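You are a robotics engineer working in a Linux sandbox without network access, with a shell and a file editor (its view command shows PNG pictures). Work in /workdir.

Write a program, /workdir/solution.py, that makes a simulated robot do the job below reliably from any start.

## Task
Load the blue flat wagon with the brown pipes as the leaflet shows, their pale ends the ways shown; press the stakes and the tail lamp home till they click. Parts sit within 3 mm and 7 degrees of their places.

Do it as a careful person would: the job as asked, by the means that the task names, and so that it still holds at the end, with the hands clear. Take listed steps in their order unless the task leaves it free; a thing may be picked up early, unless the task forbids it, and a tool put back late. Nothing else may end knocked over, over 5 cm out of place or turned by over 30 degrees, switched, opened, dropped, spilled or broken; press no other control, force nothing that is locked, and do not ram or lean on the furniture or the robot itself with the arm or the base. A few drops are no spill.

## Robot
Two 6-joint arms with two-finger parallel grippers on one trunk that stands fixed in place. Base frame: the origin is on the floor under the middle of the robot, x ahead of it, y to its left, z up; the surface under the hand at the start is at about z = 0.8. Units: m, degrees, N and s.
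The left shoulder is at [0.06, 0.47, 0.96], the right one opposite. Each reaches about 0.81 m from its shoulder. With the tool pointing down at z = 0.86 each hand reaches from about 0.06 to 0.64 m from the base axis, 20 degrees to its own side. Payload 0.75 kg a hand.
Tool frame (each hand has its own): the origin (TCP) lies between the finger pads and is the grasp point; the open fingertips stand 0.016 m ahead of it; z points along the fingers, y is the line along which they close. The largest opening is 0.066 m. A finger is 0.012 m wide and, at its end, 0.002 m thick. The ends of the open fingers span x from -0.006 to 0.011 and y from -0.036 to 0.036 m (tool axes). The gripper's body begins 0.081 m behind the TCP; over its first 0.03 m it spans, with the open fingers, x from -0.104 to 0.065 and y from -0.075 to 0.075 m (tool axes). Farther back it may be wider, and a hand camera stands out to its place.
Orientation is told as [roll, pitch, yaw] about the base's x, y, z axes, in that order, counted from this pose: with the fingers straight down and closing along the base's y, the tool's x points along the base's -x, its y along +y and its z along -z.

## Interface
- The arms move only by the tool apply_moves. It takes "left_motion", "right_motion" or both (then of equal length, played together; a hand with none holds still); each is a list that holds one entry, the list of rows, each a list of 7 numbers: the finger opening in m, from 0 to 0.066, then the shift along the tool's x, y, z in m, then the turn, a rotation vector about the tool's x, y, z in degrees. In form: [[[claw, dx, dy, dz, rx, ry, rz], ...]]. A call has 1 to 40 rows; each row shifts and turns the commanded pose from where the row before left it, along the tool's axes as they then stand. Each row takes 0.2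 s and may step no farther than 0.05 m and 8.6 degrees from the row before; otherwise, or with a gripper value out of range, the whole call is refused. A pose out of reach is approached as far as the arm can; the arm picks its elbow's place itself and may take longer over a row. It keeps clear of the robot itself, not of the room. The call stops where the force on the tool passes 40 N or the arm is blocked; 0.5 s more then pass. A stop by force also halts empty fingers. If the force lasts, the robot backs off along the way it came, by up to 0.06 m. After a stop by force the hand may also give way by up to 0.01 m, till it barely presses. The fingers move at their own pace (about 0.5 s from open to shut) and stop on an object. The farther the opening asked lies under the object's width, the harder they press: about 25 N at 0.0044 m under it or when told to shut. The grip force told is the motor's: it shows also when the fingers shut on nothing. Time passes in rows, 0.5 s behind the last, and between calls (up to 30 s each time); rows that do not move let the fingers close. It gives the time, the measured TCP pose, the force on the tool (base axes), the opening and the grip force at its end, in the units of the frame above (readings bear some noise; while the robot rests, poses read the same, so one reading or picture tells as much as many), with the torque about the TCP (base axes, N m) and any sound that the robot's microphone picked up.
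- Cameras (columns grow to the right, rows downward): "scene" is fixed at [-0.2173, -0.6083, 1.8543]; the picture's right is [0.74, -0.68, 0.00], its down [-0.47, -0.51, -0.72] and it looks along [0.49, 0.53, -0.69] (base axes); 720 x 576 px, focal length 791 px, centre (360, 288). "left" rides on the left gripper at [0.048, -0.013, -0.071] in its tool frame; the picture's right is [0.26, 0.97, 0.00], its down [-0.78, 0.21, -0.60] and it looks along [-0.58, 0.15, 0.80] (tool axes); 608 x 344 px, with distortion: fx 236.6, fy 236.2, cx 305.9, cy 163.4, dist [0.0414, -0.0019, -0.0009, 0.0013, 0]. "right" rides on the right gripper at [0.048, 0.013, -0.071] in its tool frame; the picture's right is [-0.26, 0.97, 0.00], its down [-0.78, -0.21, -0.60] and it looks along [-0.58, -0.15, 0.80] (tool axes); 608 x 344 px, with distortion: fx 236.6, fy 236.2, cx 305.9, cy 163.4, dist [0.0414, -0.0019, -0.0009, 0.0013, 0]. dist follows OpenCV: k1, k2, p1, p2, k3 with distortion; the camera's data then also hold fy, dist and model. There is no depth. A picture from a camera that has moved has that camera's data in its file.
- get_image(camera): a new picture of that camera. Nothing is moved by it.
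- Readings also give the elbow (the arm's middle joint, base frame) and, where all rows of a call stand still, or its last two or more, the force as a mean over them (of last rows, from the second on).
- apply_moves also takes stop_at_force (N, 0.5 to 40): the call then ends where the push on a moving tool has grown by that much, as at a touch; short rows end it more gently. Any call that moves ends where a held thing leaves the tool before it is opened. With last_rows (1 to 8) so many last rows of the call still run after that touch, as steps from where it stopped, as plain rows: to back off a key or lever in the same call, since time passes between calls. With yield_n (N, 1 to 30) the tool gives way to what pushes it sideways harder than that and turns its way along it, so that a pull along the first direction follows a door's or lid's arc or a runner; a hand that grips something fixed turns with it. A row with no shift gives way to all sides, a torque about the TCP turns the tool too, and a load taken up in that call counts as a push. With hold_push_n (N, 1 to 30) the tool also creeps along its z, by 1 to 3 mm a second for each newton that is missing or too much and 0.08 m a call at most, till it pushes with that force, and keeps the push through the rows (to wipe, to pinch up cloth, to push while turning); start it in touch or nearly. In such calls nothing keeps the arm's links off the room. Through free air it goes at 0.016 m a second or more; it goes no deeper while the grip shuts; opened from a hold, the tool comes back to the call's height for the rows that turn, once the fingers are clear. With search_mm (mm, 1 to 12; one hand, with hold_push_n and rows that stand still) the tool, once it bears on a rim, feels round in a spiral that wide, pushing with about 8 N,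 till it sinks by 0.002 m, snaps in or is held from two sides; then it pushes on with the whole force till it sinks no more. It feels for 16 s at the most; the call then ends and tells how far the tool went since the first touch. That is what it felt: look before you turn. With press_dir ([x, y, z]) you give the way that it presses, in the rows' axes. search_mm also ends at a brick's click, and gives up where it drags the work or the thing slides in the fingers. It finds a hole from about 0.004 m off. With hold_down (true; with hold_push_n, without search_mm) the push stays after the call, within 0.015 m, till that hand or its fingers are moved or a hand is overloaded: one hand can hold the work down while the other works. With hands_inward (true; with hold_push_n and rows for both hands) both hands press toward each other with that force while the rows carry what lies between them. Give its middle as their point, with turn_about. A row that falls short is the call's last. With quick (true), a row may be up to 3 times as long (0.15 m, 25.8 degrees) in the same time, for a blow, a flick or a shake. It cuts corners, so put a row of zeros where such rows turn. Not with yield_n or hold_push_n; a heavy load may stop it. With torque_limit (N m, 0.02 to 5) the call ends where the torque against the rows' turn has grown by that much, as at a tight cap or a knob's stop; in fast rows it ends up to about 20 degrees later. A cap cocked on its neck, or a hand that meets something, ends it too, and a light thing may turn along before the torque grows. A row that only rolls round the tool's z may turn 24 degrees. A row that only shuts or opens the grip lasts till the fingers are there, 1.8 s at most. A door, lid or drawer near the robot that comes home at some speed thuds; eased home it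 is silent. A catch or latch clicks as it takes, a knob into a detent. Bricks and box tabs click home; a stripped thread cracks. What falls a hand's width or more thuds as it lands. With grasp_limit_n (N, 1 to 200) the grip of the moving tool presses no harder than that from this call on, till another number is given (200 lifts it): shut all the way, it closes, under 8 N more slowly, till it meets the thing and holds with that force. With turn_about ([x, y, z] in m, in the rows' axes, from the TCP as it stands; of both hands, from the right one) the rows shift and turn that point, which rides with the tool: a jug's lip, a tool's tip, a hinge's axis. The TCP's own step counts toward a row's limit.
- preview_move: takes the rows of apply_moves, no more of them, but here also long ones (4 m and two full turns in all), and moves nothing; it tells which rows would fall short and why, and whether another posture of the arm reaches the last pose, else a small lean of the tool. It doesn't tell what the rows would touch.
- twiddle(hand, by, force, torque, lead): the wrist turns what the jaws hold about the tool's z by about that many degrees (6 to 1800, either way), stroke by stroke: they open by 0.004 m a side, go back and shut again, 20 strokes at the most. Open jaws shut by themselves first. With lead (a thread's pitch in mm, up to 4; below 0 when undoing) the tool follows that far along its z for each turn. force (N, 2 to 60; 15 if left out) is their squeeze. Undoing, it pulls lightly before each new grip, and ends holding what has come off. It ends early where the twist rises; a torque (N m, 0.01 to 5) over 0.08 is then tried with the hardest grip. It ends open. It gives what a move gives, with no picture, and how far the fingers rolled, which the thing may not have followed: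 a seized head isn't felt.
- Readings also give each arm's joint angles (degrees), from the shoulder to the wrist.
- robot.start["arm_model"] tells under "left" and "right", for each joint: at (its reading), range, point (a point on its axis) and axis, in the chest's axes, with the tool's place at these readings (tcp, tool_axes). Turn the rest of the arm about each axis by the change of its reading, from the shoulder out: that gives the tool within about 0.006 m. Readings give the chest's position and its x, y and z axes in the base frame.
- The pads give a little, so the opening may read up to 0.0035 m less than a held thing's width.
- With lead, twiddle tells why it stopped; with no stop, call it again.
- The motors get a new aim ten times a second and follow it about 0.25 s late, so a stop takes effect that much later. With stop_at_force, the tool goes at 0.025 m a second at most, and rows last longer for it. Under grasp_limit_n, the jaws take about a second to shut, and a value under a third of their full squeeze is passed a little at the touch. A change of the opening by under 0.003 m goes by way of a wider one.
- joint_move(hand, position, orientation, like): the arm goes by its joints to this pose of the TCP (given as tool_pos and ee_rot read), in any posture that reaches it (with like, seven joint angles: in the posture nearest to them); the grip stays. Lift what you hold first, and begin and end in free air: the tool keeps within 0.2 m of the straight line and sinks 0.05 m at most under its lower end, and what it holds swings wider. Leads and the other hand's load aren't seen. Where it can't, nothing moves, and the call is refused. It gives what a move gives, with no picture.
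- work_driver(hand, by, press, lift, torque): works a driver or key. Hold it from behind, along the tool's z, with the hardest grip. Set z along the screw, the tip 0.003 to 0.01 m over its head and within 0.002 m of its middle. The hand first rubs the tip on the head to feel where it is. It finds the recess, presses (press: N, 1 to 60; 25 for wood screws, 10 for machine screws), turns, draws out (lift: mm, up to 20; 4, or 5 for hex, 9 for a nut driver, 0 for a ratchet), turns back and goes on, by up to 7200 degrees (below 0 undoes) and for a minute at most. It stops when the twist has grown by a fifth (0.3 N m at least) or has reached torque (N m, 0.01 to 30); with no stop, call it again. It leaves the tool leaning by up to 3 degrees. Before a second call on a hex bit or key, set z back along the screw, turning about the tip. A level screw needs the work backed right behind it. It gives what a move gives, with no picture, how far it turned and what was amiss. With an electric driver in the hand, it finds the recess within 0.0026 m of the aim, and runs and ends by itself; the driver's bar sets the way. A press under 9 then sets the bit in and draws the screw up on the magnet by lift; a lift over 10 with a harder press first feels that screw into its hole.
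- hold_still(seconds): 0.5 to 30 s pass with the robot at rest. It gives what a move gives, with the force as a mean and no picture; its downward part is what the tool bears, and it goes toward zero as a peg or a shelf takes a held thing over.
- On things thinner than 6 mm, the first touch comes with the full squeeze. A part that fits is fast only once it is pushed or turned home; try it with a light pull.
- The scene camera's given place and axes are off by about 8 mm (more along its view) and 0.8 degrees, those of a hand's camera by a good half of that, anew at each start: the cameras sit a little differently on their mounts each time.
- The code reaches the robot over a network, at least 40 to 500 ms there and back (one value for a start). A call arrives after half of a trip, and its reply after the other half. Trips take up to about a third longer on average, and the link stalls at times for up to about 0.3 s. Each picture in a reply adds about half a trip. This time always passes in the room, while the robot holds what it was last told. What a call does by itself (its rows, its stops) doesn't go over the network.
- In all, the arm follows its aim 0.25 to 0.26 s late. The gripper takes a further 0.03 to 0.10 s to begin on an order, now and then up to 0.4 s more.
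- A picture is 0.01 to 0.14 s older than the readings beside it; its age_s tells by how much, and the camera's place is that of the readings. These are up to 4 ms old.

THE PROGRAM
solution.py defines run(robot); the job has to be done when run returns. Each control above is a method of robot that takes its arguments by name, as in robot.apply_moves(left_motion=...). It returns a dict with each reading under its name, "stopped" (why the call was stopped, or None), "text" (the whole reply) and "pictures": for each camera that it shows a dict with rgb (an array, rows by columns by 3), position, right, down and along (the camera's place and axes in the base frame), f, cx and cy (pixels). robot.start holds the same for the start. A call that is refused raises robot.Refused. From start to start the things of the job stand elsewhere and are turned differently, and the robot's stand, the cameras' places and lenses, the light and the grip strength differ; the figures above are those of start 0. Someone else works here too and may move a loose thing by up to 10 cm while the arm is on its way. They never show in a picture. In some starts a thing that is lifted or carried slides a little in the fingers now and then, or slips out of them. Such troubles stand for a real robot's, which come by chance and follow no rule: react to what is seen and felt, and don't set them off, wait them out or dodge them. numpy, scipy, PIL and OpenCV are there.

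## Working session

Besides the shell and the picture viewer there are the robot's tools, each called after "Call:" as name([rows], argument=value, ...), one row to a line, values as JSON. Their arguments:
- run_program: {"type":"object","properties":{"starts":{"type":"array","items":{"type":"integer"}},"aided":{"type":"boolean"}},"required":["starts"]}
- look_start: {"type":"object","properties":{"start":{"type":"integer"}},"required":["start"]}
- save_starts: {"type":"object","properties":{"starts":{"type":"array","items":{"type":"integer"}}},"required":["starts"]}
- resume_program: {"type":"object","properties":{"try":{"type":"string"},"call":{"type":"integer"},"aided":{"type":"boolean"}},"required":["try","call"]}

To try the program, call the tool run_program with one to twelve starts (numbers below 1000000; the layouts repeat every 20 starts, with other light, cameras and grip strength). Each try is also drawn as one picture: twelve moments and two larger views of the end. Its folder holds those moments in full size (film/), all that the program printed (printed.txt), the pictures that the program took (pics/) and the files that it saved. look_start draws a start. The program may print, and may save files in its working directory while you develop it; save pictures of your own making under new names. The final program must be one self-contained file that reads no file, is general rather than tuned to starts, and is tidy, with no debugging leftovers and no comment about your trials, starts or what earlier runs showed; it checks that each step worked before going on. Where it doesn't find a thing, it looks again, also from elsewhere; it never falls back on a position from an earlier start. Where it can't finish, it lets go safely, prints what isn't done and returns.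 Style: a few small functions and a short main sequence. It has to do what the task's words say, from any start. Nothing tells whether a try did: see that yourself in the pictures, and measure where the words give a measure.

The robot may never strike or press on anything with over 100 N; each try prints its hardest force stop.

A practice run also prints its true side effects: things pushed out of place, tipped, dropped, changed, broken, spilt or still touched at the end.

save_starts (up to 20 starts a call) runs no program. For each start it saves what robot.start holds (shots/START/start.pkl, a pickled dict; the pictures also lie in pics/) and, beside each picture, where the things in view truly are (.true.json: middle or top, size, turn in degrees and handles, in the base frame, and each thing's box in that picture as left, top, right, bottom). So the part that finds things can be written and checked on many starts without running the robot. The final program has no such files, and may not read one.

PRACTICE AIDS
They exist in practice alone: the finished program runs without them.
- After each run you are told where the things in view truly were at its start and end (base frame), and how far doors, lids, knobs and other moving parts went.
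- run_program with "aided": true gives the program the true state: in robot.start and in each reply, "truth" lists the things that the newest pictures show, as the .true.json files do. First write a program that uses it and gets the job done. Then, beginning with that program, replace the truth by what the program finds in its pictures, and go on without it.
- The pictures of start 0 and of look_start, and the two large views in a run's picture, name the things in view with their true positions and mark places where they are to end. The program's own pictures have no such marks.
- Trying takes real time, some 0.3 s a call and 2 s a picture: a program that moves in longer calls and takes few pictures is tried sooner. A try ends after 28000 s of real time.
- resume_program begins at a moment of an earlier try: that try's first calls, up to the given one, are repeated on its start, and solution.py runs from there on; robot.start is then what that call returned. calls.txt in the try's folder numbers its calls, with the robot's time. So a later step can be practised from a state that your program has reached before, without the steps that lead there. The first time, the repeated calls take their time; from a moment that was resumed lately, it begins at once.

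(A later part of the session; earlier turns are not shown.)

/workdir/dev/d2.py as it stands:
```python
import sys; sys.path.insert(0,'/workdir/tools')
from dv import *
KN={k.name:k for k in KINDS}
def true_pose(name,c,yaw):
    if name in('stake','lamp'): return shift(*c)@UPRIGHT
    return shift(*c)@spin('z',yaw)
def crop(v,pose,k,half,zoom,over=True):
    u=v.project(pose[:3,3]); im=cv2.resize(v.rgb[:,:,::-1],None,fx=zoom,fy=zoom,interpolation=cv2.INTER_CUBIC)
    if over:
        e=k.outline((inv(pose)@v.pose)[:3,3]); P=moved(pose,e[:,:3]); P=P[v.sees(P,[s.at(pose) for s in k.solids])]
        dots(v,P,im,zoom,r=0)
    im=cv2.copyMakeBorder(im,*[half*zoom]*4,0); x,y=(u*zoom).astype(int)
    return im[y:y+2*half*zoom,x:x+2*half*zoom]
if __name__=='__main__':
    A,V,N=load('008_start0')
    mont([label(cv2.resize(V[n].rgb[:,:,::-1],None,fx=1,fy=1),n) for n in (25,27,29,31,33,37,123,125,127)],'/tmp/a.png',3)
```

```bash
cd /workdir; cat src/j_main.py src/g_bench.py src/x_dev.py
```

```text
# ---------------------------------------------------------------- the job

def is_in_line(part, home):
    """Whether a part lies at its place on the wagon, or only too far along it."""
    offset = abs(part.pose - home.pose)
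    return home.is_on_wagon() and offset[0, 3] < 4 and offset[2, 3] < 6 and offset[:3, 0].max() < 0.12


def is_fast(move):
    """Whether a stake or the lamp has clicked home."""
    return move.arm.has_clicked and move.target.kind in (STAKE, LAMP) and move.target.is_on_wagon()


def carry(bench, move):
    """Makes a move; after a mishap the hand is freed first."""
    arm, move.arm.has_clicked = move.arm, False
    bench.make_room(arm)
    if move.manner is TOWED:
        return tow(bench, move)
    if not move.target.is_on_wagon():
        check_spot(bench, move)
    try:
        take(bench, move)
        if move.part.kind is PIPE and is_in_line(move.part, move.target):
            slide(arm, (move.target.pose - move.part.pose)[1, 3])
            release(arm, move.target)
        else:
            lift(arm, move.part, bench.solids())
            note("lifted", arm.width, arm.force)  # DBG
            put(bench, arm, move.target)
        arm.failed_holds.clear()
    except Setback:
        free_hand(bench, move)
        raise


def put_back(bench, arm, source):
    """Puts the load back where it came from, or else somewhere on the board."""
    with contextlib.suppress(Setback):
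        if is_holding(arm, source.kind):
            glide(arm, shift(z=Part(source.kind, arm.tool() @ arm.load.pose).rise()) @ arm.tool())
    for place in [source] + layovers(source, bench.solids() + bench.clutter):
        with contextlib.suppress(Setback):
            if arm.load and is_holding(arm, source.kind):
                put(bench, arm, place)
    if arm.load and is_holding(arm, source.kind):
        let_go(bench, arm)


def free_hand(bench, move):
    """After a mishap, puts down what the hand still holds and opens it."""
    arm = move.arm
    arm.failed_holds.append(move.hold)
    with contextlib.suppress(Setback):
        if arm.load and not is_fast(move):
            put_back(bench, arm, move.part)
    if arm.opening == 0:
        release(arm, move.part)


def hemmed_in(bench, steps):
    """The loose parts that would be hard to take once the wagon is loaded."""
    load = [solid for step in steps for solid in step.solids()]
    return [part for part in bench.loose if part.kind is not STAKE
            and least_effort(bench, part, bench.solids(part) + load) > AWKWARD / 2]


def clear_away(bench, steps):
    """Moves parts that the load would hem in into the open."""
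    staying = []
    for _ in range(16):
        part = next((part for part in hemmed_in(bench, steps) if part not in staying), None)
        if not part:
            break
        staying.append(part)
        last = max(index for index, step in enumerate(steps) if step.kind is part.kind)
        with contextlib.suppress(Setback):
            move = plan(bench, [part], steps[last], steps[:last])
            if move.target is not steps[last]:
                staying.remove(part)
                make_move(bench, move)


def is_home(part, home, tolerance):
    return is_in_line(part, home) and abs(part.pose - home.pose)[1, 3] < (tolerance if part.kind is PIPE else 4)


def take_stock(bench, arm, place, is_likely=True):
    """Notes how a part lies that was let go at a place, or else searches for it."""
    missing = bench.missing(place.kind)
    can_be_told = place.roll() < TIPPED and not (place.kind is LAMP and place.is_on_wagon())
    part = inspect(bench, arm, place) if can_be_told else None
    if part and part.kind is PIPE and is_in_line(part, place):
        part.pose = shift(y=(part.pose - place.pose)[1, 3]) @ place.pose
    if part:
        return bench.loose.append(part)
    bench.find_missing(place.pose[:3, 3])
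    if is_likely and place.is_on_wagon() and bench.missing(place.kind) == missing:
        print(f"A {place.kind.name} that was put on the wagon shows neither there nor anywhere else.")
        bench.loose.append(Part(place.kind, place.pose))


def make_move(bench, move):
    """Makes a move and finds out how things lie after it."""
    arm, target, went_well = move.arm, move.target, True
    try:
        carry(bench, move)
    except Setback as setback:
        report(setback)
        went_well = False
    is_near = norm((arm.tool() - target.pose)[:2, 3]) < 90
    if is_fast(move):
        bench.loaded.append(target)
    elif went_well or is_near and target.is_on_wagon() and bench.missing(target.kind):
        take_stock(bench, arm, target, went_well)
    else:
        bench.find_missing(arm.tool()[:3, 3])


def bring_home(bench, home, tolerance=1.4):
    """Brings a part to its place on the wagon, however many moves that takes."""
    for attempt in range(14):
        for part in [part for part in bench.loose if part.kind is home.kind and part.kind in (PIPE, SADDLE)]:
            if is_home(part, home, min(tolerance + 0.2 * attempt, 2.6)):
                bench.loose.remove(part)
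                bench.loaded.append(home)
        if home in bench.loaded:
            return
        if bench.missing(home.kind):
            bench.find_missing(home.pose[:3, 3])
        parts = [part for part in bench.loose if part.kind is home.kind]
        if not parts:
            raise Setback(f"no {home.kind.name} is to be found")
        top = max(parts, key=lambda part: part.pose[2, 3])
        make_move(bench, plan(bench, [top] if top.pose[2, 3] > top.kind.rests[0][2, 3] + 6 else parts, home))
    raise Setback(f"a {home.kind.name} could not be put in place")


def recheck(bench, home):
    """Looks whether a pipe still lies at its place, and if not moves it back."""
    bench.loaded.remove(home)
    take_stock(bench, bench.right, home)
    bring_home(bench, home, 2.2)


def run(robot):
    robot = Spy(robot)  # DBG
    bench, steps = Bench(robot), leaflet()
    try:
        bench.get_bearings()
        clear_away(bench, steps)
        for home in steps:
            bring_home(bench, home)
        for home in steps[-3:-1]:
            recheck(bench, home)
    except (Setback, robot.Refused) as problem:
        left_over = ", ".join(step.kind.name for step in steps if step not in bench.loaded)
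        print(f"Not finished: {problem}. Still to go on the wagon: {left_over}.")
    with contextlib.suppress(Setback, robot.Refused):
        bench.make_room()
    print(round(robot.t), robot.n, round(time.process_time()))  # DBG

# ---------------------------------------------------------------- knowing where the parts are

LOOKOUTS = [(-125, -70), (-125, 60), (-135, 200), (-135, 340), (80, 30), (80, -80), (-115, -226), (25, -226)]
FURTHER_LOOKOUTS = [(0, -60), (0, 60), (-140, 470), (-70, -130), (90, -180), (-60, 150), (70, 110), (-50, -300), (70, -290)]
UNSEEN_PARTS = box((-200, 110), (-320, 560), (0, 82))


class Bench:
    """The two arms, and the parts as far as they are known."""

    def __init__(self, robot):
        self.left, self.right = self.arms = Arm(robot, "left"), Arm(robot, "right")
        self.loose, self.loaded, self.clutter = [], [], []

    def missing(self, kind):
        held = [arm.load for arm in self.arms if arm.load]
        return kind.count - sum(part.kind is kind for part in self.loose + self.loaded + held)

    def solids(self, without=None):
        parts = [part for part in self.loose + self.loaded if part is not without]
        return FIXTURES + WAGON + [solid for part in parts for solid in part.solids()]

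    def make_room(self, arm=None, further_solids=()):
        """Draws back all arms but one."""
        for other in self.arms:
            if other is not arm:
                rest(other, self.solids() + list(further_solids))

    def look_at(self, spots, length):
        """Colour maps of spots on the board, each from the arm on its side."""
        maps = []
        for x, y in sorted(spots, key=lambda spot: spot[1] < -150):
            arm = self.right if y < -150 else self.left
            self.make_room(arm)
            with contextlib.suppress(Setback):
                view = look_at(arm, (x, y, DECK * (x == 0)), length, self.solids() + [UNSEEN_PARTS])
                maps.append(ColourMap(view, arm.tint, self.solids()))
        return maps

    def search(self, maps, may_have_fallen):
        """Adds the missing parts that the pictures show."""
        known = np.vstack([(*PIN, DECK, 8), *[part.balls() for part in self.loose + self.loaded]])
        for colours in maps:
            colours.erase(known[:, :3], known[:, 3])
        for kind in filter(self.missing, KINDS if maps else ()):
            self.loose += search_parts(maps, kind, self.missing(kind), self.solids(), may_have_fallen)

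    def find_missing(self, near, may_have_fallen=True):
        """Looks for missing parts, first around a point, then all over the board and from closer by."""
        spots, maps = sorted(LOOKOUTS + FURTHER_LOOKOUTS, key=lambda spot: norm(spot - near[:2])), []
        for length, some in itertools.product((230, 175), (spots[:4], spots[4:9], spots[9:])):
            if any(map(self.missing, KINDS)):
                maps += self.look_at(some, length)
                self.search(maps, may_have_fallen)

    def get_bearings(self):
        """Each arm finds the wagon, learns its own errors and looks over its side of the board."""
        for arm in self.arms:
            arm.take_command()
        maps = []
        for arm, other, count in ((self.left, self.right, 8), (self.right, self.left, 6)):
            rest(other, self.solids() + [UNSEEN_PARTS] if other.sightings else [])
            views = calibrate(arm, find_wagon(arm, other), self.solids() + [UNSEEN_PARTS], count)
            for view in views:
                arm.locate(view)
            arm.tint = board_tint(views)
            maps += [ColourMap(view, arm.tint, self.solids()) for view in views]
            maps += self.look_at([spot for spot in LOOKOUTS if (spot[1] < -150) == (arm is self.right)], 230)
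        self.search(maps, False)
        self.find_missing(np.array((-130, 400)), False)

# ---------------------------------------------------------------- development only
import pickle, time, traceback
NOTES = []
LOGFILE = None
CURRENT = {}
def fmt(x):
    if isinstance(x, (np.ndarray, list, tuple)) and np.asarray(x).dtype != object and np.asarray(x).dtype.kind in 'fi':
        return '[' + ' '.join('%.2f' % v for v in np.ravel(x)) + ']'
    return '%.2f' % x if isinstance(x, (float, np.floating)) else str(x)
def note(kind, *a):
    global LOGFILE
    if LOGFILE is None: LOGFILE = open('log.txt', 'w'); CURRENT['pkl'] = open('notes.pkl', 'wb')
    rb = CURRENT.get('robot')
    if kind == 'view':
        v = a[1]; v.number = rb.n
        rec = (kind, a[0], dict(rgb=v.rgb, q=v.q, width=v.width, pose=v.pose, n=rb.n, truth=rb.truth, **v.lens)); a = (a[0], v.pose[:3, 3], v.pose[:3, 2])
    else: rec = (kind, *a)
    try: pickle.dump(rec, CURRENT['pkl']); CURRENT['pkl'].flush()
    except Exception: pass
    if kind not in ('mount', 'overlay') and (kind != 'follow' or a[-1]):
        LOGFILE.write('%d %.0f %s %s\n' % (rb.n if rb else 0, rb.t if rb else 0, kind, ' '.join(fmt(x) for x in a))); LOGFILE.flush()
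class Spy:
    def __init__(self, robot):
        self.robot, self.start, self.Refused, self.n, self.t, self.truth = robot, robot.start, robot.Refused, 0, 0, robot.start.get('truth')
        CURRENT['robot'] = self
    def __getattr__(self, name):
        def call(**k):
            r = getattr(self.robot, name)(**k); self.n += 1; self.t = r.get('time', self.t); self.truth = r.get('truth', self.truth)
            odd = {key: v for key, v in r.items() if not key.startswith(('left', 'right', 'chest', 'stops so')) and key not in ('text', 'pictures', 'truth', 'time') and v}
            if odd: note('reply', name, odd, [l for l in r['text'].split('\n') if not l.startswith(('left_', 'right_', 'chest', 'time', 'left joints', 'right joints'))])
            return r
        return call
```

```bash
cd /workdir; cat src/d_scene.py src/f_motion.py
```

```text
# ---------------------------------------------------------------- the wagon and its surroundings

BOARD_HEIGHT = 814.0
DECK, SOCKET_TOP, STAKE_TOP = 51.4, 63.0, 132.0
SOCKETS = [(-38, -42), (38, -42), (38, 42), (-38, 42)]
PIN = (0, -99)
BOARD = ((-188, 99), (-314, 560))
CRADLES = [(-162 + 47 * number, -224) for number in range(6)]
LEAFLET = Solid(shift(-19, 342, 128) @ spin("y", 30) @ shift(x=2), (4, 213, 151))
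WAGON = [box((-44.5, 44.5), (-111, 111), (36, DECK)), box((-36, 36), (-124, 124), (0, 46)),
         *[post(x, y, 7, DECK, SOCKET_TOP) for x, y in SOCKETS],
         *[box((-32, 32), (y - 6, y + 6), (DECK, 57)) for y in (-42, 42)],
         *[box((-7, 7), (y - 6, y + 6), (DECK, 63)) for y in (-42, 42)],
         post(*PIN, 2, DECK, 63)]
GROUND = [box((-230, 900), (-900, 900), (-100, 0)),
          *[box((x - 13, x + 13), (y + d - 4, y + d + 4), (0, 10)) for x, y in CRADLES for d in (-42, 42)]]
CHOCKS = [*[box((s * 44, s * 57), (-21, 21), (0, 48)) for s in (-1, 1)],
          *[box((-34, 34), (s * 124, s * 134), (0, 52)) for s in (-1, 1)]]
FIXTURES = [*GROUND, LEAFLET, box((10, 130), (135, 550), (0, 160)), *CHOCKS,
            post(121, -231, 9, 0, 205), box((110, 130), (-300, -215), (170, 205)),
            box((100, 128), (-240, -162), (0, 6)), box((108, 138), (-222, -156), (0, 66)),
            box((-115, 5), (-480, -338), (0, 75)),
            box((160, 230), (-110, 150), (0, 110))]
GRID_STEP = 3.0
GRID = np.stack(np.meshgrid(np.arange(-186, 150, GRID_STEP), np.arange(-330, 560, GRID_STEP), 0), -1)[:, :, 0]
OPEN_GROUND = GRID[distance(GRID + 5 * Z, FIXTURES + WAGON) > 0]


def wagon_outline():
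    edges = [circle((*PIN, 52.2), 8, RED)]
    for s in (-1, 1):
        for low, high in ((-105, -55), (-30, 30), (55, 105)):
            edges += [line((s * 41.4, low, DECK), (s * 41.4, high, DECK), s * X, BLUE, 12),
                      line((s * 44.5, low, DECK), (s * 44.5, high, DECK), -s * X, BLUE, 12)]
        edges += [line((-40, s * 108, DECK), (40, s * 108, DECK), s * Y, BLUE, 18),
                  line((-40, s * 111, DECK), (40, s * 111, DECK), -s * Y, BLUE, 18)]
    for x, y in SOCKETS:
        edges += [circle((x, y, SOCKET_TOP), 4.2, DARK), circle((x, y, SOCKET_TOP), 7.5, BLUE)]
    edges += [line((-40, y, DECK), (40, y, DECK), Y, SEAM, 12) for y in range(-100, 101, 10)
              if abs(y) != 40]
    return np.vstack(edges)


WAGON_OUTLINE = wagon_outline()


def fit_wagon(view, solids, spread, guess=np.eye(4), blurs=COARSE, stakes=()):
    points = moved(guess, WAGON_OUTLINE[:, :3])
    steep = unit(view.pose[:3, 3] - points)[:, 2] > 0.25
    edges = [WAGON_OUTLINE[steep & view.sees(points, [solid.at(guess) for solid in solids])]]
    edges += [stake.edges(view, solids, np.eye(4))[0] for stake in stakes]
    return Fit([(view, np.vstack(edges))], guess, spread, blurs)


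def search_wagon(view, centre, reach):
    """Fits the wagon, which may be anywhere within `reach` of a point."""
    colour = view.logarithm()
    colour -= np.median(colour[view.free > 0], 0)
    lit = view.free * (view.rgb.max(2) > 35)
    blue = cv2.GaussianBlur(np.clip((colour[..., 2] - colour[..., 0] - 0.15) / 0.3, 0, 1) * lit, (0, 0), 1.5)
    red = cv2.GaussianBlur(np.clip((colour[..., 0] - colour[..., 1] - 0.4) / 0.3, 0, 1) * lit, (0, 0), 1.5)
    frame = [(x, y, 59) for x in range(-40, 41, 10) for y in (-42, 42)]
    frame += [(x, y, DECK) for x in (-43, 43) for y in range(-100, 101, 25)]
    frame += [(x, y, DECK) for x in (-30, 0, 30) for y in (-110, 110)]
    planks = [(x, y, DECK) for x in (-25, 0, 25) for y in (-90, -65, -20, 0, 20, 65, 90)]
    span = np.arange(-reach, reach + 1, 6)
    x, y, z, yaw = combinations(centre[0] + span, centre[1] + span, (-20, 0, 20), np.arange(-12, 13, 4))
    poses = shift(x, y, z) @ spin("z", yaw)
    poses = poses[sample(blue, view.project(moved(poses, np.array(frame[6:12])))).mean(1) > 0.15]
    if not len(poses):
        return None
    score = sum(weight * sample(image, view.project(moved(poses, np.array(points))), cv2.BORDER_CONSTANT).mean(1)
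                for image, points, weight in ((blue, frame, 1), (blue, planks, -1), (red, [(*PIN, 53)], 0.15)))
    fits = []
    for guess in poses[np.argsort(-score)[:6]]:
        for tilt in ((0, 0), (5, 0), (-5, 0), (0, 5), (0, -5)):
            fit = fit_wagon(view, (), (20, 20, 20, 5, 5, 5), guess @ shift(z=DECK) @ twist((0, 0, 0, *tilt, 0)) @ shift(z=-DECK))
            fits.append(fit_wagon(view, (), (20, 20, 20, 5, 5, 5), fit.pose, FINE))
    best = max(fits, key=lambda fit: fit.support * fit.share)
    note("search", untwist(best.pose), best.support, best.share, score.max())  # DBG
    return best if best.support > 60 and best.share > 0.35 else None


# ---------------------------------------------------------------- moving among things

def clearance(arm, q, solids, opening=None):
    """The least gap between solids and the arm with what it holds."""
    centres, radii = arm.body(q, opening or max(arm.opening, arm.width))
    if arm.load:
        load = arm.load_balls()
        centres = np.concatenate([centres, moved(arm.tool(q), load[:, :3])], -2)
        radii = np.r_[radii, load[:, 3]]
    return np.minimum((distance(centres, solids, 70.0) - radii).min(-1), 28)


def between(arm, start, end, step=5.0):
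    """Joint readings on the way to `end`, so close that no part of the hand skips a step."""
    tools = arm.tool(np.linspace(start, end, 6))
    change = untwist(inv(tools[:-1]) @ tools[1:])
    length = (norm(change[:, :3]) + 2.5 * norm(change[:, 3:])).sum()
    return np.linspace(start, end, int(length / step) + 2)[1:]


def straight(arm, start, end, step=4.0):
    """Joint readings that take the tool along a straight line."""
    change = untwist(inv(start) @ end)
    count = int((norm(change[:3]) + 2 * norm(change[3:])) / step) + 1
    return arm.solve(start @ twist(np.outer(np.arange(1, count + 1) / count, change)))


def branch_out(arm, goal, is_free):
    """Grows ways from both ends, first straight up and then ever more at random, until they meet."""
    trees, chance = ([[arm.q]], [[goal]]), np.random.default_rng(0)
    for attempt in range(1200):
        own, other = trees[attempt % 2], trees[1 - attempt % 2]
        slack, wildness = min(attempt / 700, 0.6), np.clip((attempt - 8) / 30, 0, 1)
        branch = own[int(len(own) * chance.random() ** (0.6 * wildness + 1e-6))]
        step, turn = wildness * chance.normal(size=(2, 3))
        step = unit(Z + 1.5 * step) * (35 + 30 * wildness * chance.uniform(-1, 1))
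        via = arm.solve(shift(*step) @ arm.tool(branch[-1]) @ twist((0, 0, 0, *(7 * turn))))
        if not np.isnan(via[0]) and is_free(branch[-1], via, slack):
            own.append(branch + [via])
            for mate in (other[-1], min(other, key=lambda way: norm(way[-1] - via))):
                if is_free(via, mate[-1], slack):
                    return (own[-1] + mate[::-1])[::-1 if attempt % 2 else 1], slack
    raise Setback("there is no free way")


def route(arm, goal, solids, margin):
    """Joint readings on a way that keeps clear of solids, less so only near its ends."""
    ends = np.array([arm.q, goal])
    end_gaps, end_places = clearance(arm, ends, solids) - 1.5, arm.tool(ends)[:, :3, 3]

    def is_free(start, end, slack):
        path = between(arm, start, end)
        for q in (path[::-6], path):
            wanted = np.minimum(margin, (end_gaps + 0.15 * norm(arm.tool(q)[:, None, :3, 3] - end_places)).min(1))
            if (clearance(arm, q, solids) < wanted - slack * np.maximum(wanted, 3)).any():
                return False
        return True

    stops, slack = ([arm.q, goal], 0) if is_free(arm.q, goal, 0) else branch_out(arm, goal, is_free)
    legs = []
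    while len(stops) > 1:
        far = next(k for k in range(len(stops) - 1, 0, -1) if k == 1 or is_free(stops[0], stops[k], slack))
        legs.append(between(arm, stops[0], stops[far]))
        stops = stops[far:]
    note("route", len(legs), slack) if slack > 0.1 else None  # DBG
    return legs


def travel(arm, goal, solids, margin=16.0):
    """Moves to joint readings, slowly where things are near."""
    if np.isnan(goal[0]):
        raise Setback("the place is out of reach")
    rows = []
    for path in route(arm, goal, solids, margin):
        gaps, index = clearance(arm, path, solids), -1
        while index < len(path) - 1:
            ahead = gaps[max(index - 4, 0):index + 10].min()
            index += int(np.clip(min(ahead / 4, (len(path) - index) / 2, len(rows) + 2), 1, 7))
            rows.append(path[index])
    arm.follow(np.array(rows))


def viewpoints(arm, target, ranges, solids, margin=16.0):
    """Joint readings from which the camera has a point in the clear part of its picture."""
    length, heading, tilt, roll = combinations(ranges, np.arange(0, 360, 30), (4, 16, 28, 40, 52), np.arange(0, 360, 20))
    eye = arm.mount[:3, 3]
    sight = shift(*eye) @ spin("z", 15 * arm.side) @ spin("y", -20)
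    tool = (shift(*target) @ spin("z", heading) @ spin("y", 180 - tilt) @ spin("z", roll)
            @ shift(z=-length) @ inv(sight))
    q = arm.solve(tool)
    usable = ~np.isnan(q[:, 0]) & (abs(q[:, 3]) < 70) & (abs(q[:, 5]) < 150) & (q[:, 4] > 20) & (q[:, 2] > 32)
    q, tilt = q[usable], tilt[usable]
    free = clearance(arm, q, solids) >= margin
    return q[free], tilt[free]


def steepest_viewpoint(arm, target, length, solids):
    """How awkward the best view of a point from about `length` away is, and its joint readings."""
    q, tilt = viewpoints(arm, target, length, solids)
    if not len(q):
        return np.inf, np.full(6, np.nan)
    costs = tilt + 0.1 * norm(q - arm.q) + 0.1 * abs(q[:, 3])
    return costs.min(), q[costs.argmin()]


def look_at(arm, target, length, solids):
    travel(arm, steepest_viewpoint(arm, target, length, solids)[1], solids)
    return arm.look()


def rest(arm, solids):
    """Draws the arm back to its own side."""
    goal = joints(arm.side, shift(210, 70 * arm.side, 130) @ spin("y", 180))
    if norm(goal - arm.q) > 5:
        travel(arm, goal, solids)


def find_wagon(arm, other):
    """The arm's first sighting of the wagon, from where it starts or from further places."""
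    views = []
    known = other.errors[:2] - other.shoulder[:2] if other.sightings else None
    for x, y, lean in ((None, None, None), (270, 100, 15), (270, 40, 25), (300, 160, 0), (250, -20, 10)):
        if x is not None:
            goal = joints(arm.side, shift(*((x, y - 130 * (arm.side + 1) / 2, 1080) - arm.shoulder)) @ spin("y", 180 - lean))
            arm.follow(between(arm, arm.q, goal, 25))
        views.append(arm.look())
        if len(views) < 2 or not arm.find_fingers(views):
            continue
        for view in views[::-1]:
            arm.locate(view)
            fit = search_wagon(view, (500, 100), 250) if known is None else search_wagon(view, -known, 70)
            if fit:
                arm.errors[:2] -= fit.pose[:2, 3]
                seen = inv(view.pose) @ fit.pose
                arm.locate(view)
                fit.pose = view.pose @ seen
                arm.calibrate(view, fit)
                return views
    raise Setback(f"the {arm.name} camera does not find the wagon")


def calibrate(arm, views, solids, count):
    """Looks at the wagon from postures as unlike as can be; returns the pictures."""
    for number in range(count):
        ranges = (300,) if number == 0 else (220, 280) if number < 3 else (150, 200, 260)
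        q, tilt = viewpoints(arm, (0, -15, DECK), ranges, solids, 27 if number < 3 else 20)
        if not len(q):
            continue
        used = np.array([sighting[0] for sighting in arm.sightings])
        novelty = norm((q[:, None] - used) * (3, 1.5, 1, 1, 1, 0.6)).min(1)
        choice = np.argmax(np.minimum(novelty, 25 + 20 * number) - 0.8 * tilt - 0.1 * norm(q - arm.q))
        travel(arm, q[choice], solids, 20)
        view = arm.look()
        views.append(view)
        fit = search_wagon(view, (0, 0), 36) if number < 3 else fit_wagon(view, WAGON, (5, 5, 5, 2, 2, 2))
        if fit:
            fit = fit_wagon(view, WAGON + [LEAFLET], (20, 20, 20, 5, 5, 5), fit.pose, FINE)
            note("wagon", untwist(fit.pose), fit.support, fit.share)  # DBG
            if fit.support > 60 and fit.share > 0.35:
                arm.calibrate(view, fit)
    return views
```

```bash
cd /workdir; cat dev/mkres.py; cat dev/lg.sh; cat dev/h1.py; for s in 193 213 233; do echo == $s; grep -n -E " (pinch|plan|before|came|gripped|blocked|setback|spot) " runs/039_start$s/log.txt | head -9 | cut -c1-220; done; for s in 153 173; do echo == $s; grep -n -E " (pinch|plan|before|came|gripped|blocked|setback|spot) " runs/038_start$s/log.txt | head -8 | cut -c1-220; done
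```

```text
# mkres.py run call : constants that restore the arms' calibration, for resume experiments
import sys; sys.path.insert(0,'/workdir/tools'); sys.path.insert(0,'/workdir/dev')
from d2 import *
out={}
for run in sys.argv[1:]:
    A,V,N=load(run); s=int(run.split('start')[1])
    out[tuple(np.round(A['left'].mount[:3,3],3).tolist())]={h:dict(errors=A[h].errors.tolist(),mount=A[h].mount.tolist(),tint=board_tint([v for n,v in V.items() if v.arm==h and n<60]).tolist()) for h in A}
print('CAL =',list(out.values())[0])
print('''
def resumed(robot):
    robot.start = dict(robot.start); pics = {}
    for name in ("left", "right"):
        r = robot.get_image(camera=name); pics.update(r["pictures"])
    robot.start.update(r); robot.start["pictures"] = pics
    bench = Bench(robot)
    for arm in bench.arms:
        for k, v in CAL[arm.name].items(): setattr(arm, k, np.array(v))
        arm.take_command(); arm.look()
    return bench
''')
#!/bin/bash
# lg.sh run [from] [to]: compact log
awk -v a=${2:-0} -v b=${3:-99999} '$1>=a && $1<=b' /workdir/runs/$1/log.txt | grep -Ev "${X:- (view|wagon|calibrated|search|fingers|settled|lifted) }" | sed -E "s/apply_moves \{'heard': '([a-z ]*)'\}.*/\1/; s/([0-9]\.[0-9])0\b/\1/g; s/\.0\b//g; s/\b0\././g; s/ None//; s/^([0-9]+) [0-9]+ /\1 /" | cut -c1-${W:-150}
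# offline plans for stuck parts, with the gap of the exact finger shape to the wagon
import sys; sys.path.insert(0,'/workdir/tools'); sys.path.insert(0,'/workdir/dev')
import dv
from d2 import *
def bench_of(s):
    b=Bench(Stub(s))
    for a in b.arms: a.errors[:3]=a.shoulder-origin(s)
    for k,c,yaw,t in true_parts(s):
        b.loose.append(Part(KN[k],true_pose(k,c,yaw)))
    for c,yaw in {16:[((64.6,9.5,6),108.6)],36:[((60.4,22.5,6),100.4)]}.get(s,[]): b.loose.append(Part(SADDLE,true_pose('saddle',c,yaw)))
    return b
def exact(op):
    P=[]
    for z in np.arange(-62,16.1,2):
        lo,hi,i,o=finger_section(z)
        for s in(-1,1): P+=[(x,s*(op/2+o),z) for x in np.linspace(lo,hi,12)]+[(x,s*(op/2+y),z) for x in(lo,hi) for y in np.linspace(i,o,5)]
    return np.array(P)
HARD=WAGON+CHOCKS
def show(s,m):
    T=m.source@inv(m.hold); P=exact(m.opening); g=distance(moved(T,P),HARD); z=P[:,2]
    pb=m.arm.balls[m.arm.balls[:,4]==0]; gp=(distance(moved(T,pb[:,:3]),HARD,90.)-pb[:,3]).min()
    print(s,m.part.kind.name,m.part.pose[:2,3].round(),m.arm.name,m.manner,'cost %.1f'%m.cost,'gap %.1f at z %d palm %.1f'%(g.min(),z[g.argmin()],gp),'pads',(inv(m.hold)@PADS)[:3,3].round(1),'y',inv(m.hold)[:3,1],'op %.0f'%m.opening,'to',m.target.pose[:2,3].round(),flush=True)
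if __name__=='__main__':
  dv.note=lambda k,*a: print('   tow',a[0],np.round(a[1:4],1),a[4]) if k=='tow' else None
  for s in map(int,sys.argv[1:]):
    b=bench_of(s); steps=leaflet()
    for p in hemmed_in(b,steps):
        last=max(i for i,st in enumerate(steps) if st.kind is p.kind)
        t=time.time()
        try: m=plan(b,[p],steps[last],steps[:last])
        except Setback as e: print(s,p.kind.name,p.pose[:2,3],e); continue
        if m.manner!='plain': print(round(time.time()-t),end='s '); show(s,m)
== 193
83:55 143 pinch left 19.27 5.93 [69.35 -92.94 25.07 -16.51 14.87] 31.06 11.52 37.85
84:55 143 pinch right 26.24 20.32 [-70.79 -82.25 29.59 38.80 14.94] 27.09 20.21 11.57
85:55 143 plan pipe left askew 25.69 False [71.15 0.37 7.33] [92.54 -50.99 11.30] [-170.00 420.00 11.50] [0.20 -0.88 0.42]
87:58 171 spot 0 280
90:61 186 before pipe [0.72 -0.33 0.29] 0.66 1.00
91:66 196 came 2 [0.07 0.60 -0.25] [0.07 0.60 -0.25]
92:67 199 gripped 0.00 [-0.52 -0.55 2.15] [6.30 -3.50 -0.50]
99:79 226 pinch left 78.08 31.61 [55.81 -58.35 16.45 -33.00 16.95] 33.71 24.08 -21.80
100:79 226 pinch right 1000.48 0.48 [-57.43 -82.48 0.00 64.62 15.05] 26.59 0.61 17.53
== 213
85:56 134 pinch left 21.94 7.66 [70.77 -92.94 25.60 -15.82 15.34] 31.03 11.58 37.77
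86:56 134 pinch right 26.11 15.97 [-70.96 -86.59 26.94 40.27 14.60] 27.02 17.06 16.62
87:56 134 plan pipe left askew 28.33 False [72.50 0.87 7.65] [93.03 -50.91 10.66] [-170.00 420.00 11.50] [0.20 -0.88 0.43]
89:59 162 spot 0 280
92:62 181 before pipe [0.42 -0.21 0.42] 0.66 1.00
93:66 190 came 1 [-0.25 -0.41 -0.02] [-0.25 -0.41 -0.02]
94:67 192 gripped 10.40 [0.01 -0.91 -0.38] [-5.10 2.00 1.00]
101:79 218 pinch left 31.39 14.71 [73.85 -91.25 26.03 -16.60 16.37] 28.94 -0.27 33.58
102:79 218 pinch right 1000.00 0.00 [-67.11 -91.08 0.00 73.24 10.48] 26.40 -0.01 33.56
== 233
83:57 146 pinch left 19.10 4.51 [69.06 -96.49 26.08 -15.53 15.24] 30.55 8.48 40.00
84:57 146 pinch right 25.44 13.52 [-70.71 -89.35 25.87 42.74 14.89] 26.95 14.88 19.98
85:57 146 plan pipe left askew 25.52 False [70.84 0.43 7.74] [92.86 -51.33 11.59] [-170.00 420.00 11.50] [0.15 -0.89 0.44]
87:60 174 spot 0 280
90:63 190 before pipe [0.63 0.64 0.15] 0.67 1.00
91:68 200 came 2 [-0.38 0.51 -1.13] [-0.38 0.51 -1.13]
92:69 204 gripped 0.00 [-0.05 -1.24 3.93] [10.10 -5.00 -0.90]
99:81 228 pinch left 1000.00 0.00 [60.50 -95.22 0.09 -50.56 11.00] 30.40 -0.00 18.78
100:81 228 pinch right 1000.00 0.00 [-56.03 -95.22 -0.05 64.22 11.96] 26.40 0.00 18.79
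== 153
85:56 154 pinch left 17.05 2.35 [74.40 -90.04 23.87 -16.53 14.87] 30.40 14.46 37.17
86:56 154 pinch right 15.59 9.02 [-70.19 -80.33 28.99 37.38 15.67] 27.00 22.20 7.72
87:56 154 plan pipe left askew 23.46 False [75.35 3.52 5.85] [92.90 -51.04 11.20] [-170.00 420.00 11.50] [0.25 -0.88 0.40]
89:59 190 spot 0 280
92:62 205 before pipe [0.51 0.15 0.63] 0.67 1.00
93:67 215 came 2 [-0.06 -0.77 -0.36] [-0.06 -0.77 -0.36]
101:81 248 pinch left 1000.03 0.03 [58.08 82.39 -0.13 35.29 14.54] 30.60 3.14 30.13
102:81 248 pinch right 42.04 29.81 [-71.07 104.59 -38.16 -10.27 18.20] 23.30 -14.13 21.97
== 173
83:56 138 pinch left 14.45 2.52 [73.97 -89.41 23.36 -16.84 15.02] 30.44 15.11 37.04
84:56 138 pinch right 14.74 8.27 [-70.52 -81.27 29.03 38.00 15.41] 27.03 21.40 9.66
85:56 138 plan pipe left askew 20.86 False [74.98 3.51 6.01] [93.24 -51.16 11.50] [-170.00 420.00 11.50] [0.26 -0.88 0.40]
87:59 173 spot 0 280
90:62 188 before pipe [-0.21 0.18 0.55] 0.69 1.00
91:66 196 came 1 [-0.70 -0.14 -0.84] [-0.70 -0.14 -0.84]
92:67 198 gripped 26.30 [0.33 0.24 -2.17] [-0.70 2.20 3.50]
```

```bash
cd /workdir; cat src/c_arm.py; sed -n 1,130p src/e_parts.py
```

```text
# ---------------------------------------------------------------- the arms

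UPPER_ARM, FOREARM, HAND = np.array([59.55, 0, 300]), 300.0, 199.7
JOINT_LOW = np.array([-170, -95, 24, -170, 7, -172])
JOINT_HIGH = np.array([80, 68, 148, 170, 122, 172])
WIDE_OPEN, FULL_SQUEEZE = 66.0, 200
# A finger's section by its z in the tool frame: z, its two ends in x, its inner and outer face.
FINGER = np.array([(-62, -24, 32, 4, 24), (-30, -17, 22, 4, 19.5), (-12, -11, 14.5, 2.5, 14.1),
                   (16, -1.1, 8.4, 0, 2.3)])


def links(side, q):
    """The poses of elbow, wrist and tool, from the shoulder."""
    q = np.moveaxis(q, -1, 0)
    elbow = spin("z", side * q[0]) @ spin("y", q[1]) @ shift(*UPPER_ARM) @ spin("y", q[2] - 90)
    wrist = elbow @ shift(x=FOREARM) @ spin("x", side * q[3]) @ spin("y", q[4])
    return elbow, wrist, wrist @ spin("x", side * q[5]) @ spin("y", 90) @ shift(z=HAND)


def joints(side, tool):
    """The joint angles that come nearest to a tool pose given from the shoulder."""
    x, y, z = np.moveaxis(tool[..., :3, 3] - HAND * tool[..., :3, 2], -1, 0)
    span, upper = np.sqrt(x * x + y * y + z * z), norm(UPPER_ARM)
    crank, heading = np.degrees(np.arctan2(UPPER_ARM[0], UPPER_ARM[2])), np.degrees(np.arctan2(y, x))
    lift = np.arccos(np.clip((upper ** 2 + span ** 2 - FOREARM ** 2) / (2 * upper * span), -1, 1))
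    bend = np.arccos(np.clip((span ** 2 - upper ** 2 - FOREARM ** 2) / (2 * upper * FOREARM), -1, 1))
    lean, bend = np.degrees(np.arctan2(np.hypot(x, y), z) - lift) - crank, np.degrees(bend) + crank
    m = spin("y", 90 - lean - bend) @ spin("z", -heading) @ tool @ spin("y", -90)
    wrist = np.degrees([side * np.arctan2(m[..., 1, 0], -m[..., 2, 0]),
                        np.arccos(np.clip(m[..., 0, 0], -1, 1)),
                        side * np.arctan2(m[..., 0, 1], m[..., 0, 2])])
    return np.stack([side * heading, lean, bend, *wrist], -1)


def finger_section(z):
    return [np.interp(z, FINGER[:, 0], column) for column in FINGER.T[1:]]


def finger_outline(width):
    edges = []
    for s in (-1, 1):
        y = s * width / 2
        edges += [line((8.42, y + s * 2.3, 16), (14.15, y + s * 14.11, -12), -X, DARK, 24),
                  line((7.5, y, 16), (0, y, 16), s * Y, DARK, 10),
                  line((-1.12, y, 16), (-15.45, y + s * 3.77, -25), X, DARK, 30)]
    return np.vstack(edges)


def hand_balls(side):
    """Balls that fill the shut hand: x, y, z, radius, and which way each goes as the hand opens."""
    balls = []
    for z in (15, 13, 10.5, 7, 2, -4, -11, -19, -28, -38, -49, -60):
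        low, high, inner, outer = finger_section(z)
        r = (outer - inner) / 2
        for x in np.linspace(low + 0.8 * r, high - 0.8 * r, 3):
            balls += [(x, s * (inner + r), z, r, s) for s in (-1, 1)]
    balls += [(x, y, -92, 22, 0) for x in (-12, 16) for y in np.linspace(-60, 60, 6)]
    balls += [(55, 13 * side, -77, 17, 0), (45, 13 * side, -100, 20, 0)]
    balls += [(x, 0, z, 28, 0) for x in (-82, -55) for z in (-108, -128)]
    balls += [(0, 0, z, 39, 0) for z in (-130, -160, -190)]
    return np.array(balls)


class Joints:
    """Learns how far each joint rests from its aim, by its load and the way it last moved."""

    def __init__(self):
        self.gain = np.array([(0, 0, 0.33, 0), (2.6, 0, 0.35, 1.1), (3.4, 0, 0.4, 1.1),
                              (6, 0, 0.25, 2), (6, 0, 0.25, 2), (0, 0, 0.3, 0)])
        self.doubt = np.array([np.diag(np.square([s, 0.2, 0.12, s / 2])) for s in (0, 1, 1, 6, 6, 0)])

    @staticmethod
    def terms(side, q, way):
        elbow, wrist, tool = links(side, q[..., None, :] + np.vstack([np.zeros(6), 0.01 * np.eye(6)]))
        height = 0.3 * elbow[..., 2, 3] + 0.4 * wrist[..., 2, 3] + 0.3 * tool[..., 2, 3]
        load = np.degrees(height[..., :1] - height[..., 1:]) / 10
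        return np.stack([load, np.ones_like(load), -way + 0 * load, -way * abs(load)], -1)

    def lag(self, side, q, way):
        return (self.terms(side, q, way) * self.gain).sum(-1)

    def learn(self, side, q, way, lag):
        for j, terms in enumerate(self.terms(side, q, way)):
            doubt = self.doubt[j] + np.diag(np.square([0, 0.02, 0.015, 0]))
            gain = doubt @ terms / (terms @ doubt @ terms + 0.2 ** 2)
            if way[j]:
                self.gain[j] += gain * np.clip(lag[j] - terms @ self.gain[j], -1, 1)
                self.doubt[j] = doubt - np.outer(gain, terms @ doubt)


class Arm:
    """One arm with its camera, and what it has learnt about its own errors."""

    def __init__(self, robot, name):
        self.robot, self.name, self.side = robot, name, -1 if name == "left" else 1
        start = robot.start
        self.shoulder = np.round(1000 * np.array(start["chest position"])) + (60, -470 * self.side, 0)
        self.aim, self.command, self.has_clicked = None, None, False
        self.opening, self.squeeze = WIDE_OPEN, FULL_SQUEEZE
        self.read(start)
        self.soft, self.balls, self.sightings = Joints(), hand_balls(self.side), []
        self.given_mount = inv(links(self.side, self.q)[2]) @ self.told_camera(start["pictures"][name])
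        self.mount = self.given_mount
        # The shoulder's place, the offsets of the joints and a small twist of the hand.
        self.errors = np.r_[self.shoulder - (0, 0, BOARD_HEIGHT), np.zeros(12)]
        # What it holds, posed in the tool frame: as last seen, as it is expected to sit, and as
        # it would sit if the pads had not turned it.
        self.load, self.hold, self.unturned = None, None, None
        self.failed_holds = []
        self.tint, self.last_view = None, None

    def read(self, reply):
        turn = Rotation.from_euler("xyz", reply[self.name + "_ee_rot"], degrees=True).as_matrix()
        tool = shift(*(1000 * np.array(reply[self.name + "_tool_pos"]) - self.shoulder))
        tool[:3, :3] = turn * (-1, 1, -1)
        self.q = joints(self.side, tool)
        self.width, self.posture = 1000 * reply[self.name + "_width"], reply[self.name + "_joint angles"]
        self.has_clicked |= any(sound in str(reply.get("heard")) for sound in ("snap", "click"))
        self.force, self.reply = np.array(reply[self.name + "_contact_force"]), reply  # DBG

    def told_camera(self, picture):
        pose = shift(*(1000 * np.array(picture["position"]) - self.shoulder))
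        axes = np.array([picture["right"], picture["down"], picture["along"]]).T
        pose[:3, :3] = Rotation.from_matrix(axes).as_matrix()
        return pose

    def tool(self, q=None, errors=None):
        q, errors = self.q if q is None else q, self.errors if errors is None else errors
        return shift(*errors[:3]) @ links(self.side, q + errors[3:9])[2] @ twist(errors[9:])

    def solve(self, tool, reserve=0.0):
        """The joint readings that put the tool at a pose; NaN where the arm cannot."""
        q = joints(self.side, shift(*-self.errors[:3]) @ tool @ inv(twist(self.errors[9:])))
        q = q - self.errors[3:9]
        return np.where(((q > JOINT_LOW + reserve) & (q < JOINT_HIGH - reserve)).all(-1, keepdims=True), q, np.nan)

    def body(self, q, opening):
        """Centres and radii of balls that fill hand and arm."""
        elbow, wrist, _ = links(self.side, q + self.errors[3:9])
        hand = moved(self.tool(q), self.balls[:, :3] + np.multiply.outer(opening / 2, self.balls[:, 4:] * Y))
        forearm = moved(elbow, np.outer(np.linspace(0, FOREARM, 7), X))
        upper = elbow[..., None, :3, 3] * np.linspace(0.3, 0.85, 4)[:, None]
        limbs = np.concatenate([forearm, upper], -2) + self.errors[:3]
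        return np.concatenate([hand, limbs], -2), np.r_[self.balls[:, 3], np.full(11, 42)]

    def load_balls(self):
        return np.vstack([part.balls() for part in (self.load, self.unturned) if part])

    def take_command(self):
        """Gives the arm an aim that is known exactly, where it stands."""
        self.aim = self.q - self.soft.lag(self.side, self.q, 0)
        self.command = pose = links(self.side, self.aim)[2]
        turn = Rotation.from_matrix(pose[:3, :3] * (-1, 1, -1)).as_euler("xyz", degrees=True)
        self.read(self.robot.joint_move(hand=self.name, orientation=turn.tolist(), like=list(self.posture),
                                        position=((pose[:3, 3] + self.shoulder) / 1000).tolist()))

    def send(self, aims, **options):
        """Plays joint aims as rows; what the robot's rounding takes from a row goes into the next."""
        rows = []
        for pose in links(self.side, aims)[2]:
            step = untwist(inv(self.command) @ pose)
            for left in range(int(max(norm(step[:3]) / 49, norm(step[3:]) / 8.5)) + 1, 0, -1):
                step = untwist(inv(self.command) @ pose) / left
                step = np.r_[step[:3].round(1), step[3:].round(3)]
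                self.command = self.command @ twist(step)
                rows.append([self.opening / 1000, *(step[:3] / 1000), *step[3:]])
        for first in range(0, len(rows), 40):
            motion = {self.name + "_motion": [np.array(rows[first:first + 40]).tolist()]}
            reply = self.robot.apply_moves(**motion, **options)
            self.read(reply)
            if reply["stopped"]:
                self.take_command()
                raise Setback(f"the {self.name} arm was stopped ({reply['stopped']})")
        self.aim = aims[-1]

    def grip(self, opening, squeeze=FULL_SQUEEZE):
        if (opening, squeeze) != (self.opening, self.squeeze):
            options = {"grasp_limit_n": squeeze} if squeeze != self.squeeze else {}
            self.opening, self.squeeze = opening, squeeze
            self.send(np.array([self.aim] * 3), **options)

    def follow(self, path, touching=False):
        """Moves along joint readings, one a row, aiming past the joints' sag and friction."""
        if np.isnan(path).any():
            raise Setback("the place is out of reach")
        ways, last, way = [], self.q, np.zeros(6)
        for q in path:
            moving = abs(q - last) > 0.03
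            way, last = np.where(moving, np.sign(q - last), way), np.where(moving, q, last)
            ways.append(way)
        self.send(path - self.soft.lag(self.side, path, np.array(ways)))
        note("follow", self.name, path[-1], way, self.q, self.aim, self.force, self.reply[self.name + "_ft_torque"], touching, None)  # DBG
        if not touching:
            astray = abs(self.q - path[-1]).max()
            self.soft.learn(self.side, self.q, way, self.q - self.aim)
            if astray > 3:
                note("astray", self.name, self.q - path[-1], self.force)  # DBG
                self.take_command()
            if astray > 7:
                raise Setback(f"the {self.name} arm did not get where it was sent")

    def look(self):
        picture = self.robot.get_image(camera=self.name)["pictures"][self.name]
        view = View(picture, joints(self.side, self.told_camera(picture) @ inv(self.given_mount)), self.width)
        self.locate(view)
        self.last_view = view
        note("view", self.name, view)  # DBG
        return view

    def locate(self, view, fingers=(-1, 1)):
        """Gives a picture its pose and masks the fingers in it."""
        view.pose = self.mount
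        view.free[:] = 0
        view.free[3:-3, 3:-3] = 1
        for s in fingers:
            for levels in ((16, -12), (-12, -30), (-30, -45)):
                corners = [(x, s * (view.width / 2 + y), z) for z in levels for section in [finger_section(z)]
                           for x in section[:2] for y in section[2:]]
                hull = cv2.convexHull(np.clip(view.project(np.array(corners)), -3e3, 3e3).astype(np.int32))
                cv2.fillConvexPoly(view.free, hull, 0)
                cv2.polylines(view.free, [hull], True, 0, 6)
        view.pose = self.tool(view.q) @ self.mount

    def find_fingers(self, views):
        """Finds how the camera sits on the hand from the fingers, which stay dark in all pictures."""
        mean = np.mean([view.rgb for view in views], 0).astype(np.float32)
        view = View({**views[0].lens, "rgb": np.minimum(mean, 130) + 25}, None, WIDE_OPEN)
        view.pose = self.given_mount
        edges = finger_outline(WIDE_OPEN)
        light = cv2.GaussianBlur(np.minimum(mean.max(2), 110), (0, 0), 1)
        places = np.stack(combinations(*[np.arange(-20, 20.1, step) for step in (1, 1, 2)]), -1)
        pixels, inward = view.project(edges[::2, :3] + places[:, None]), trace(view, edges[::2], np.eye(4))[3]
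        contrast = (sample(light, pixels - 3 * inward) - sample(light, pixels + 3 * inward)).mean(1)
        fit = max((Fit([(view, edges)], shift(*place), (5, 5, 5, 0.4, 0.4, 0.4))
                   for place in places[np.argsort(-contrast)[:8]]), key=lambda fit: fit.share)
        note("fingers", self.name, untwist(fit.pose), fit.share)  # DBG
        self.mount = inv(fit.pose) @ self.given_mount
        note("mount", self.name, self.mount)  # DBG
        return fit.share > 0.62

    def calibrate(self, view, fit):
        """Adds a sighting of the wagon and fits the arm's errors to all sightings."""
        floor = np.diag(np.square([0.25, 0.25, 0.25, 0.1, 0.1, 0.1]))
        whiten = np.linalg.cholesky(np.linalg.inv(fit.covariance + floor)).T
        self.sightings.append((view.q, inv(view.pose) @ fit.pose, whiten))
        q, wagon, whiten = map(np.array, zip(*self.sightings))
        usual = np.r_[self.errors[:2], self.shoulder[2] - BOARD_HEIGHT, np.zeros(12)]
        spread = np.r_[100, 100, 6, np.full(6, 2.5), np.full(3, 2.0), np.full(3, 0.5)]

        def misfit(errors):
            return np.einsum("nij,nj->ni", whiten, untwist(self.tool(q, errors) @ self.mount @ wagon))

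        for round_ in range(6):
            now = misfit(self.errors)
            weight = 1 / np.sqrt(1 + (round_ > 1) * np.square(now).sum(1, keepdims=True) / 25)
            slopes = [(weight * (misfit(self.errors + 0.01 * e) - now)).ravel() * 100 for e in np.eye(15)]
            system = np.vstack([np.transpose(slopes), np.diag(1 / spread)])
            wanted = np.r_[-(weight * now).ravel(), (usual - self.errors) / spread]
            self.errors = self.errors + np.linalg.lstsq(system, wanted, rcond=None)[0]
        self.locate(view)
        note("calibrated", self.name, self.errors, norm(now))  # DBG



# ---------------------------------------------------------------- the parts (long axis: x)

UPRIGHT = spin("y", -90)
PADS = shift(3.5, 0, 8)
ROLLS, HALF_TURN = spin("x", np.arange(0, 360, 12)), spin("z", np.array([0, 180]))
# The top of half a saddle, as x and z from its middle: hump, groove and shoulder.
SADDLE_TOP = np.array([(0, 6), (4.4, 6), (19, -3.2), (31, 5.5)])
SADDLE_SIDE, RING_TOP, RING_RADIUS, RING_HOLE = 6.9, 5.8, 7.5, 4.5


def rod(radius, start, end):
    return post(0, 0, radius, start, end).at(spin("y", 90))


def rod_outline(eye, radius, start, end, look, ends=(-1, 1), spacing=3.0):
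    """The silhouette of a cylinder round the x axis."""
    facing = np.degrees(np.arctan2(eye[2], eye[1]))
    grazing = np.degrees(np.arccos(min(radius / (norm(eye[1:]) + 1e-9), 1)))
    edges = [line(start * X + radius * out, end * X + radius * out, -out, look, int((end - start) / spacing))
             for out in spin("x", facing + np.array([-grazing, grazing]))[:, :3, 1]]
    for side in ends:
        out = spin("x", np.arange(0, 360, 15))[:, :3, 1]
        rim = (start if side < 0 else end) * X + radius * out
        on_silhouette = (((eye - rim) * out).sum(1) > 0) != (side * (eye - rim)[:, 0] > 0)
        edges.append(edge(rim, np.cross(X, out), -out - side * X, look)[on_silhouette])
    return np.vstack(edges)


def stake_outline(eye):
    return np.vstack([rod_outline(eye, 3.7, -39, 39, YELLOW, (), 2),
                      rod_outline(eye, 3.4, -39.8, 39.8, YELLOW, spacing=100)])


def rod_seam(eye, radius, x, inward, look):
    """The side of a ring round the x axis that faces the eye."""
    out = spin("x", np.degrees(np.arctan2(eye[2], eye[1])) + np.arange(-56, 57, 8))[:, :3, 1]
    return edge(x * X + radius * out, np.cross(X, out), inward, look)


def pipe_outline(eye):
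    return np.vstack([rod_outline(eye, 10.45, -75, 60, BROWN, (-1,), 4),
                      rod_outline(eye, 12.6, 62, 75, WOOD, (1,)), rod_seam(eye, 12.6, 62, X, PALE)])


def lamp_outline(eye):
    edges = [rod_outline(eye, 6.85, -12, -3, RED, (-1,), 1.5), rod_outline(eye, 6.85, 5, 7, RED, (1,), 1.5)]
    if abs(eye[0]) < 2.5 * norm(eye[1:]):
        edges += [rod_seam(eye, 6.9, -3, -X, RED), rod_seam(eye, 6.9, 5, X, RED)]
    if eye[0] < 0.6 * norm(eye[1:]):
        edges.append(rod_outline(eye, 3.2, 10, 12, RED, (1,), 1.5))
    return np.vstack(edges)


def saddle_outline(eye):
    edges, is_above = [], eye[2] > 0
    for end, s in itertools.product((-1, 1), repeat=2):
        is_top = (s * eye[1] < SADDLE_SIDE) == is_above
        profile = SADDLE_TOP if is_top else [(0, -6), (31, -6)]
        inward = unit(np.array([0, -s * abs(eye[2]), (1 - 2 * is_top) * abs(eye[1])]))
        edges += [line((end * x0, SADDLE_SIDE * s, z0), (end * x1, SADDLE_SIDE * s, z1), inward, WOOD,
                       int((x1 - x0) / 2.4)) for (x0, z0), (x1, z1) in zip(profile, profile[1:])]
    for end in (-1, 1):
        rim = circle((38 * end, 0, 0), RING_RADIUS, WOOD, 24)
        is_top = (((eye - rim[:, :3]) * rim[:, 6:9]).sum(1) > 0) == is_above
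        rim[:, 2], rim[:, 8] = np.where(is_top, RING_TOP, -6), 0.3 - 0.6 * is_top
        edges.append(rim[abs(rim[:, 0]) > 34])
        if abs(eye[1]) < 2 * abs(eye[2]):
            edges.append(circle((38 * end, 0, RING_TOP if is_above else -6), RING_HOLE, np.negative(WOOD), 24))
        else:
            edges.append(line((45.5 * end, 0, -6), (45.5 * end, 0, RING_TOP), -end * X, WOOD, 6))
    return np.vstack(edges)


def rod_skin(radius, start, end):
    x, angle = combinations(np.linspace(start, end, int((end - start) / 6) + 2), np.radians(np.arange(0, 360, 36)))
    return np.c_[x, radius * np.cos(angle), radius * np.sin(angle)]


def saddle_skin():
    x, side, level = combinations(np.arange(-45, 46, 2.5), (-1, 1), (0, 0.5, 1))
    half = np.where(abs(x) < 35, SADDLE_SIDE, np.sqrt(np.maximum(RING_RADIUS ** 2 - (abs(x) - 38) ** 2, 0)))
    return np.c_[x, side * half, level * (np.interp(abs(x), *SADDLE_TOP.T) + 6) - 6]


def marks(colour, weight, xs, ys=0, zs=0):
    """Points of a part that have a colour, or with a weight below zero have not."""
    return colour, weight, np.stack(combinations(xs, ys, zs), -1)


def balls(xs, radius):
    return np.stack(combinations(xs, 0, 0, radius), -1)


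def holds(places, leans, depths):
    """Poses of a part in the tool frame, with one of its places between the pads."""
    place, lean, depth = combinations(places, leans, depths)
    return shift(3.5, 0, depth) @ spin("y", lean) @ shift(x=-place)


@dataclass(eq=False)
class Kind:
    name: str
    count: int
    width: float
    solids: list
    balls: np.ndarray
    skin: np.ndarray
    outline: object
    colours: list
    rests: list          # how it stands or lies on a level place, the usual way first
    turns: np.ndarray    # the turns that leave it as it is
    holds: np.ndarray


STAKE = Kind("stake", 4, 8, [rod(4, -40, 40)], balls(np.linspace(-36, 36, 13), 4),
             rod_skin(4, -40, 40), stake_outline,
             [marks("yellow", 1, range(-24, 37, 10)), marks("yellow", -0.5, (-10, 20), (-9, 9))],
             [shift(z=40) @ UPRIGHT, shift(z=4)], (HALF_TURN[:, None] @ ROLLS).reshape(-1, 4, 4),
             holds((0, 12, 24), np.arange(34, 147, 7), (8, 16.5)))
PIPE = Kind("pipe", 6, 21, [rod(10.5, -75, 62), rod(12.7, 62, 75)],
            np.vstack([balls(np.linspace(-66, 54, 13), 10.5), balls(65, 13)]),
            np.vstack([rod_skin(10.7, -75, 62), rod_skin(12.7, 62, 75)]), pipe_outline,
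            [marks("brown", 0.8, range(-68, 58, 18), (-5, 5)), marks("brown", -0.5, (-55, -20, 20, 50), (-18, 18)),
             marks("brown", -0.3, (-84, 71)), marks("wood", 0.2, 69, (-6, 0, 6)), marks("wood", -0.15, -82, (-6, 0, 6))],
            [shift(z=16), shift(z=11.5)], ROLLS,
            holds((-66, -58, -25, -12, 0, 12, 25, 50), np.r_[-50:51:10, 130:231:10], (8, 12)))
SADDLE = Kind("saddle", 4, 14.5, [box((-31, 31), (-7, 7), (-6, -3)), box((-9, 9), (-7, 7), (-6, 4)),
                                *[post(x, 0, 7, -6, RING_TOP) for x in (-38, 38)]],
              balls(np.linspace(-39, 39, 11), 6), saddle_skin(), saddle_outline,
```

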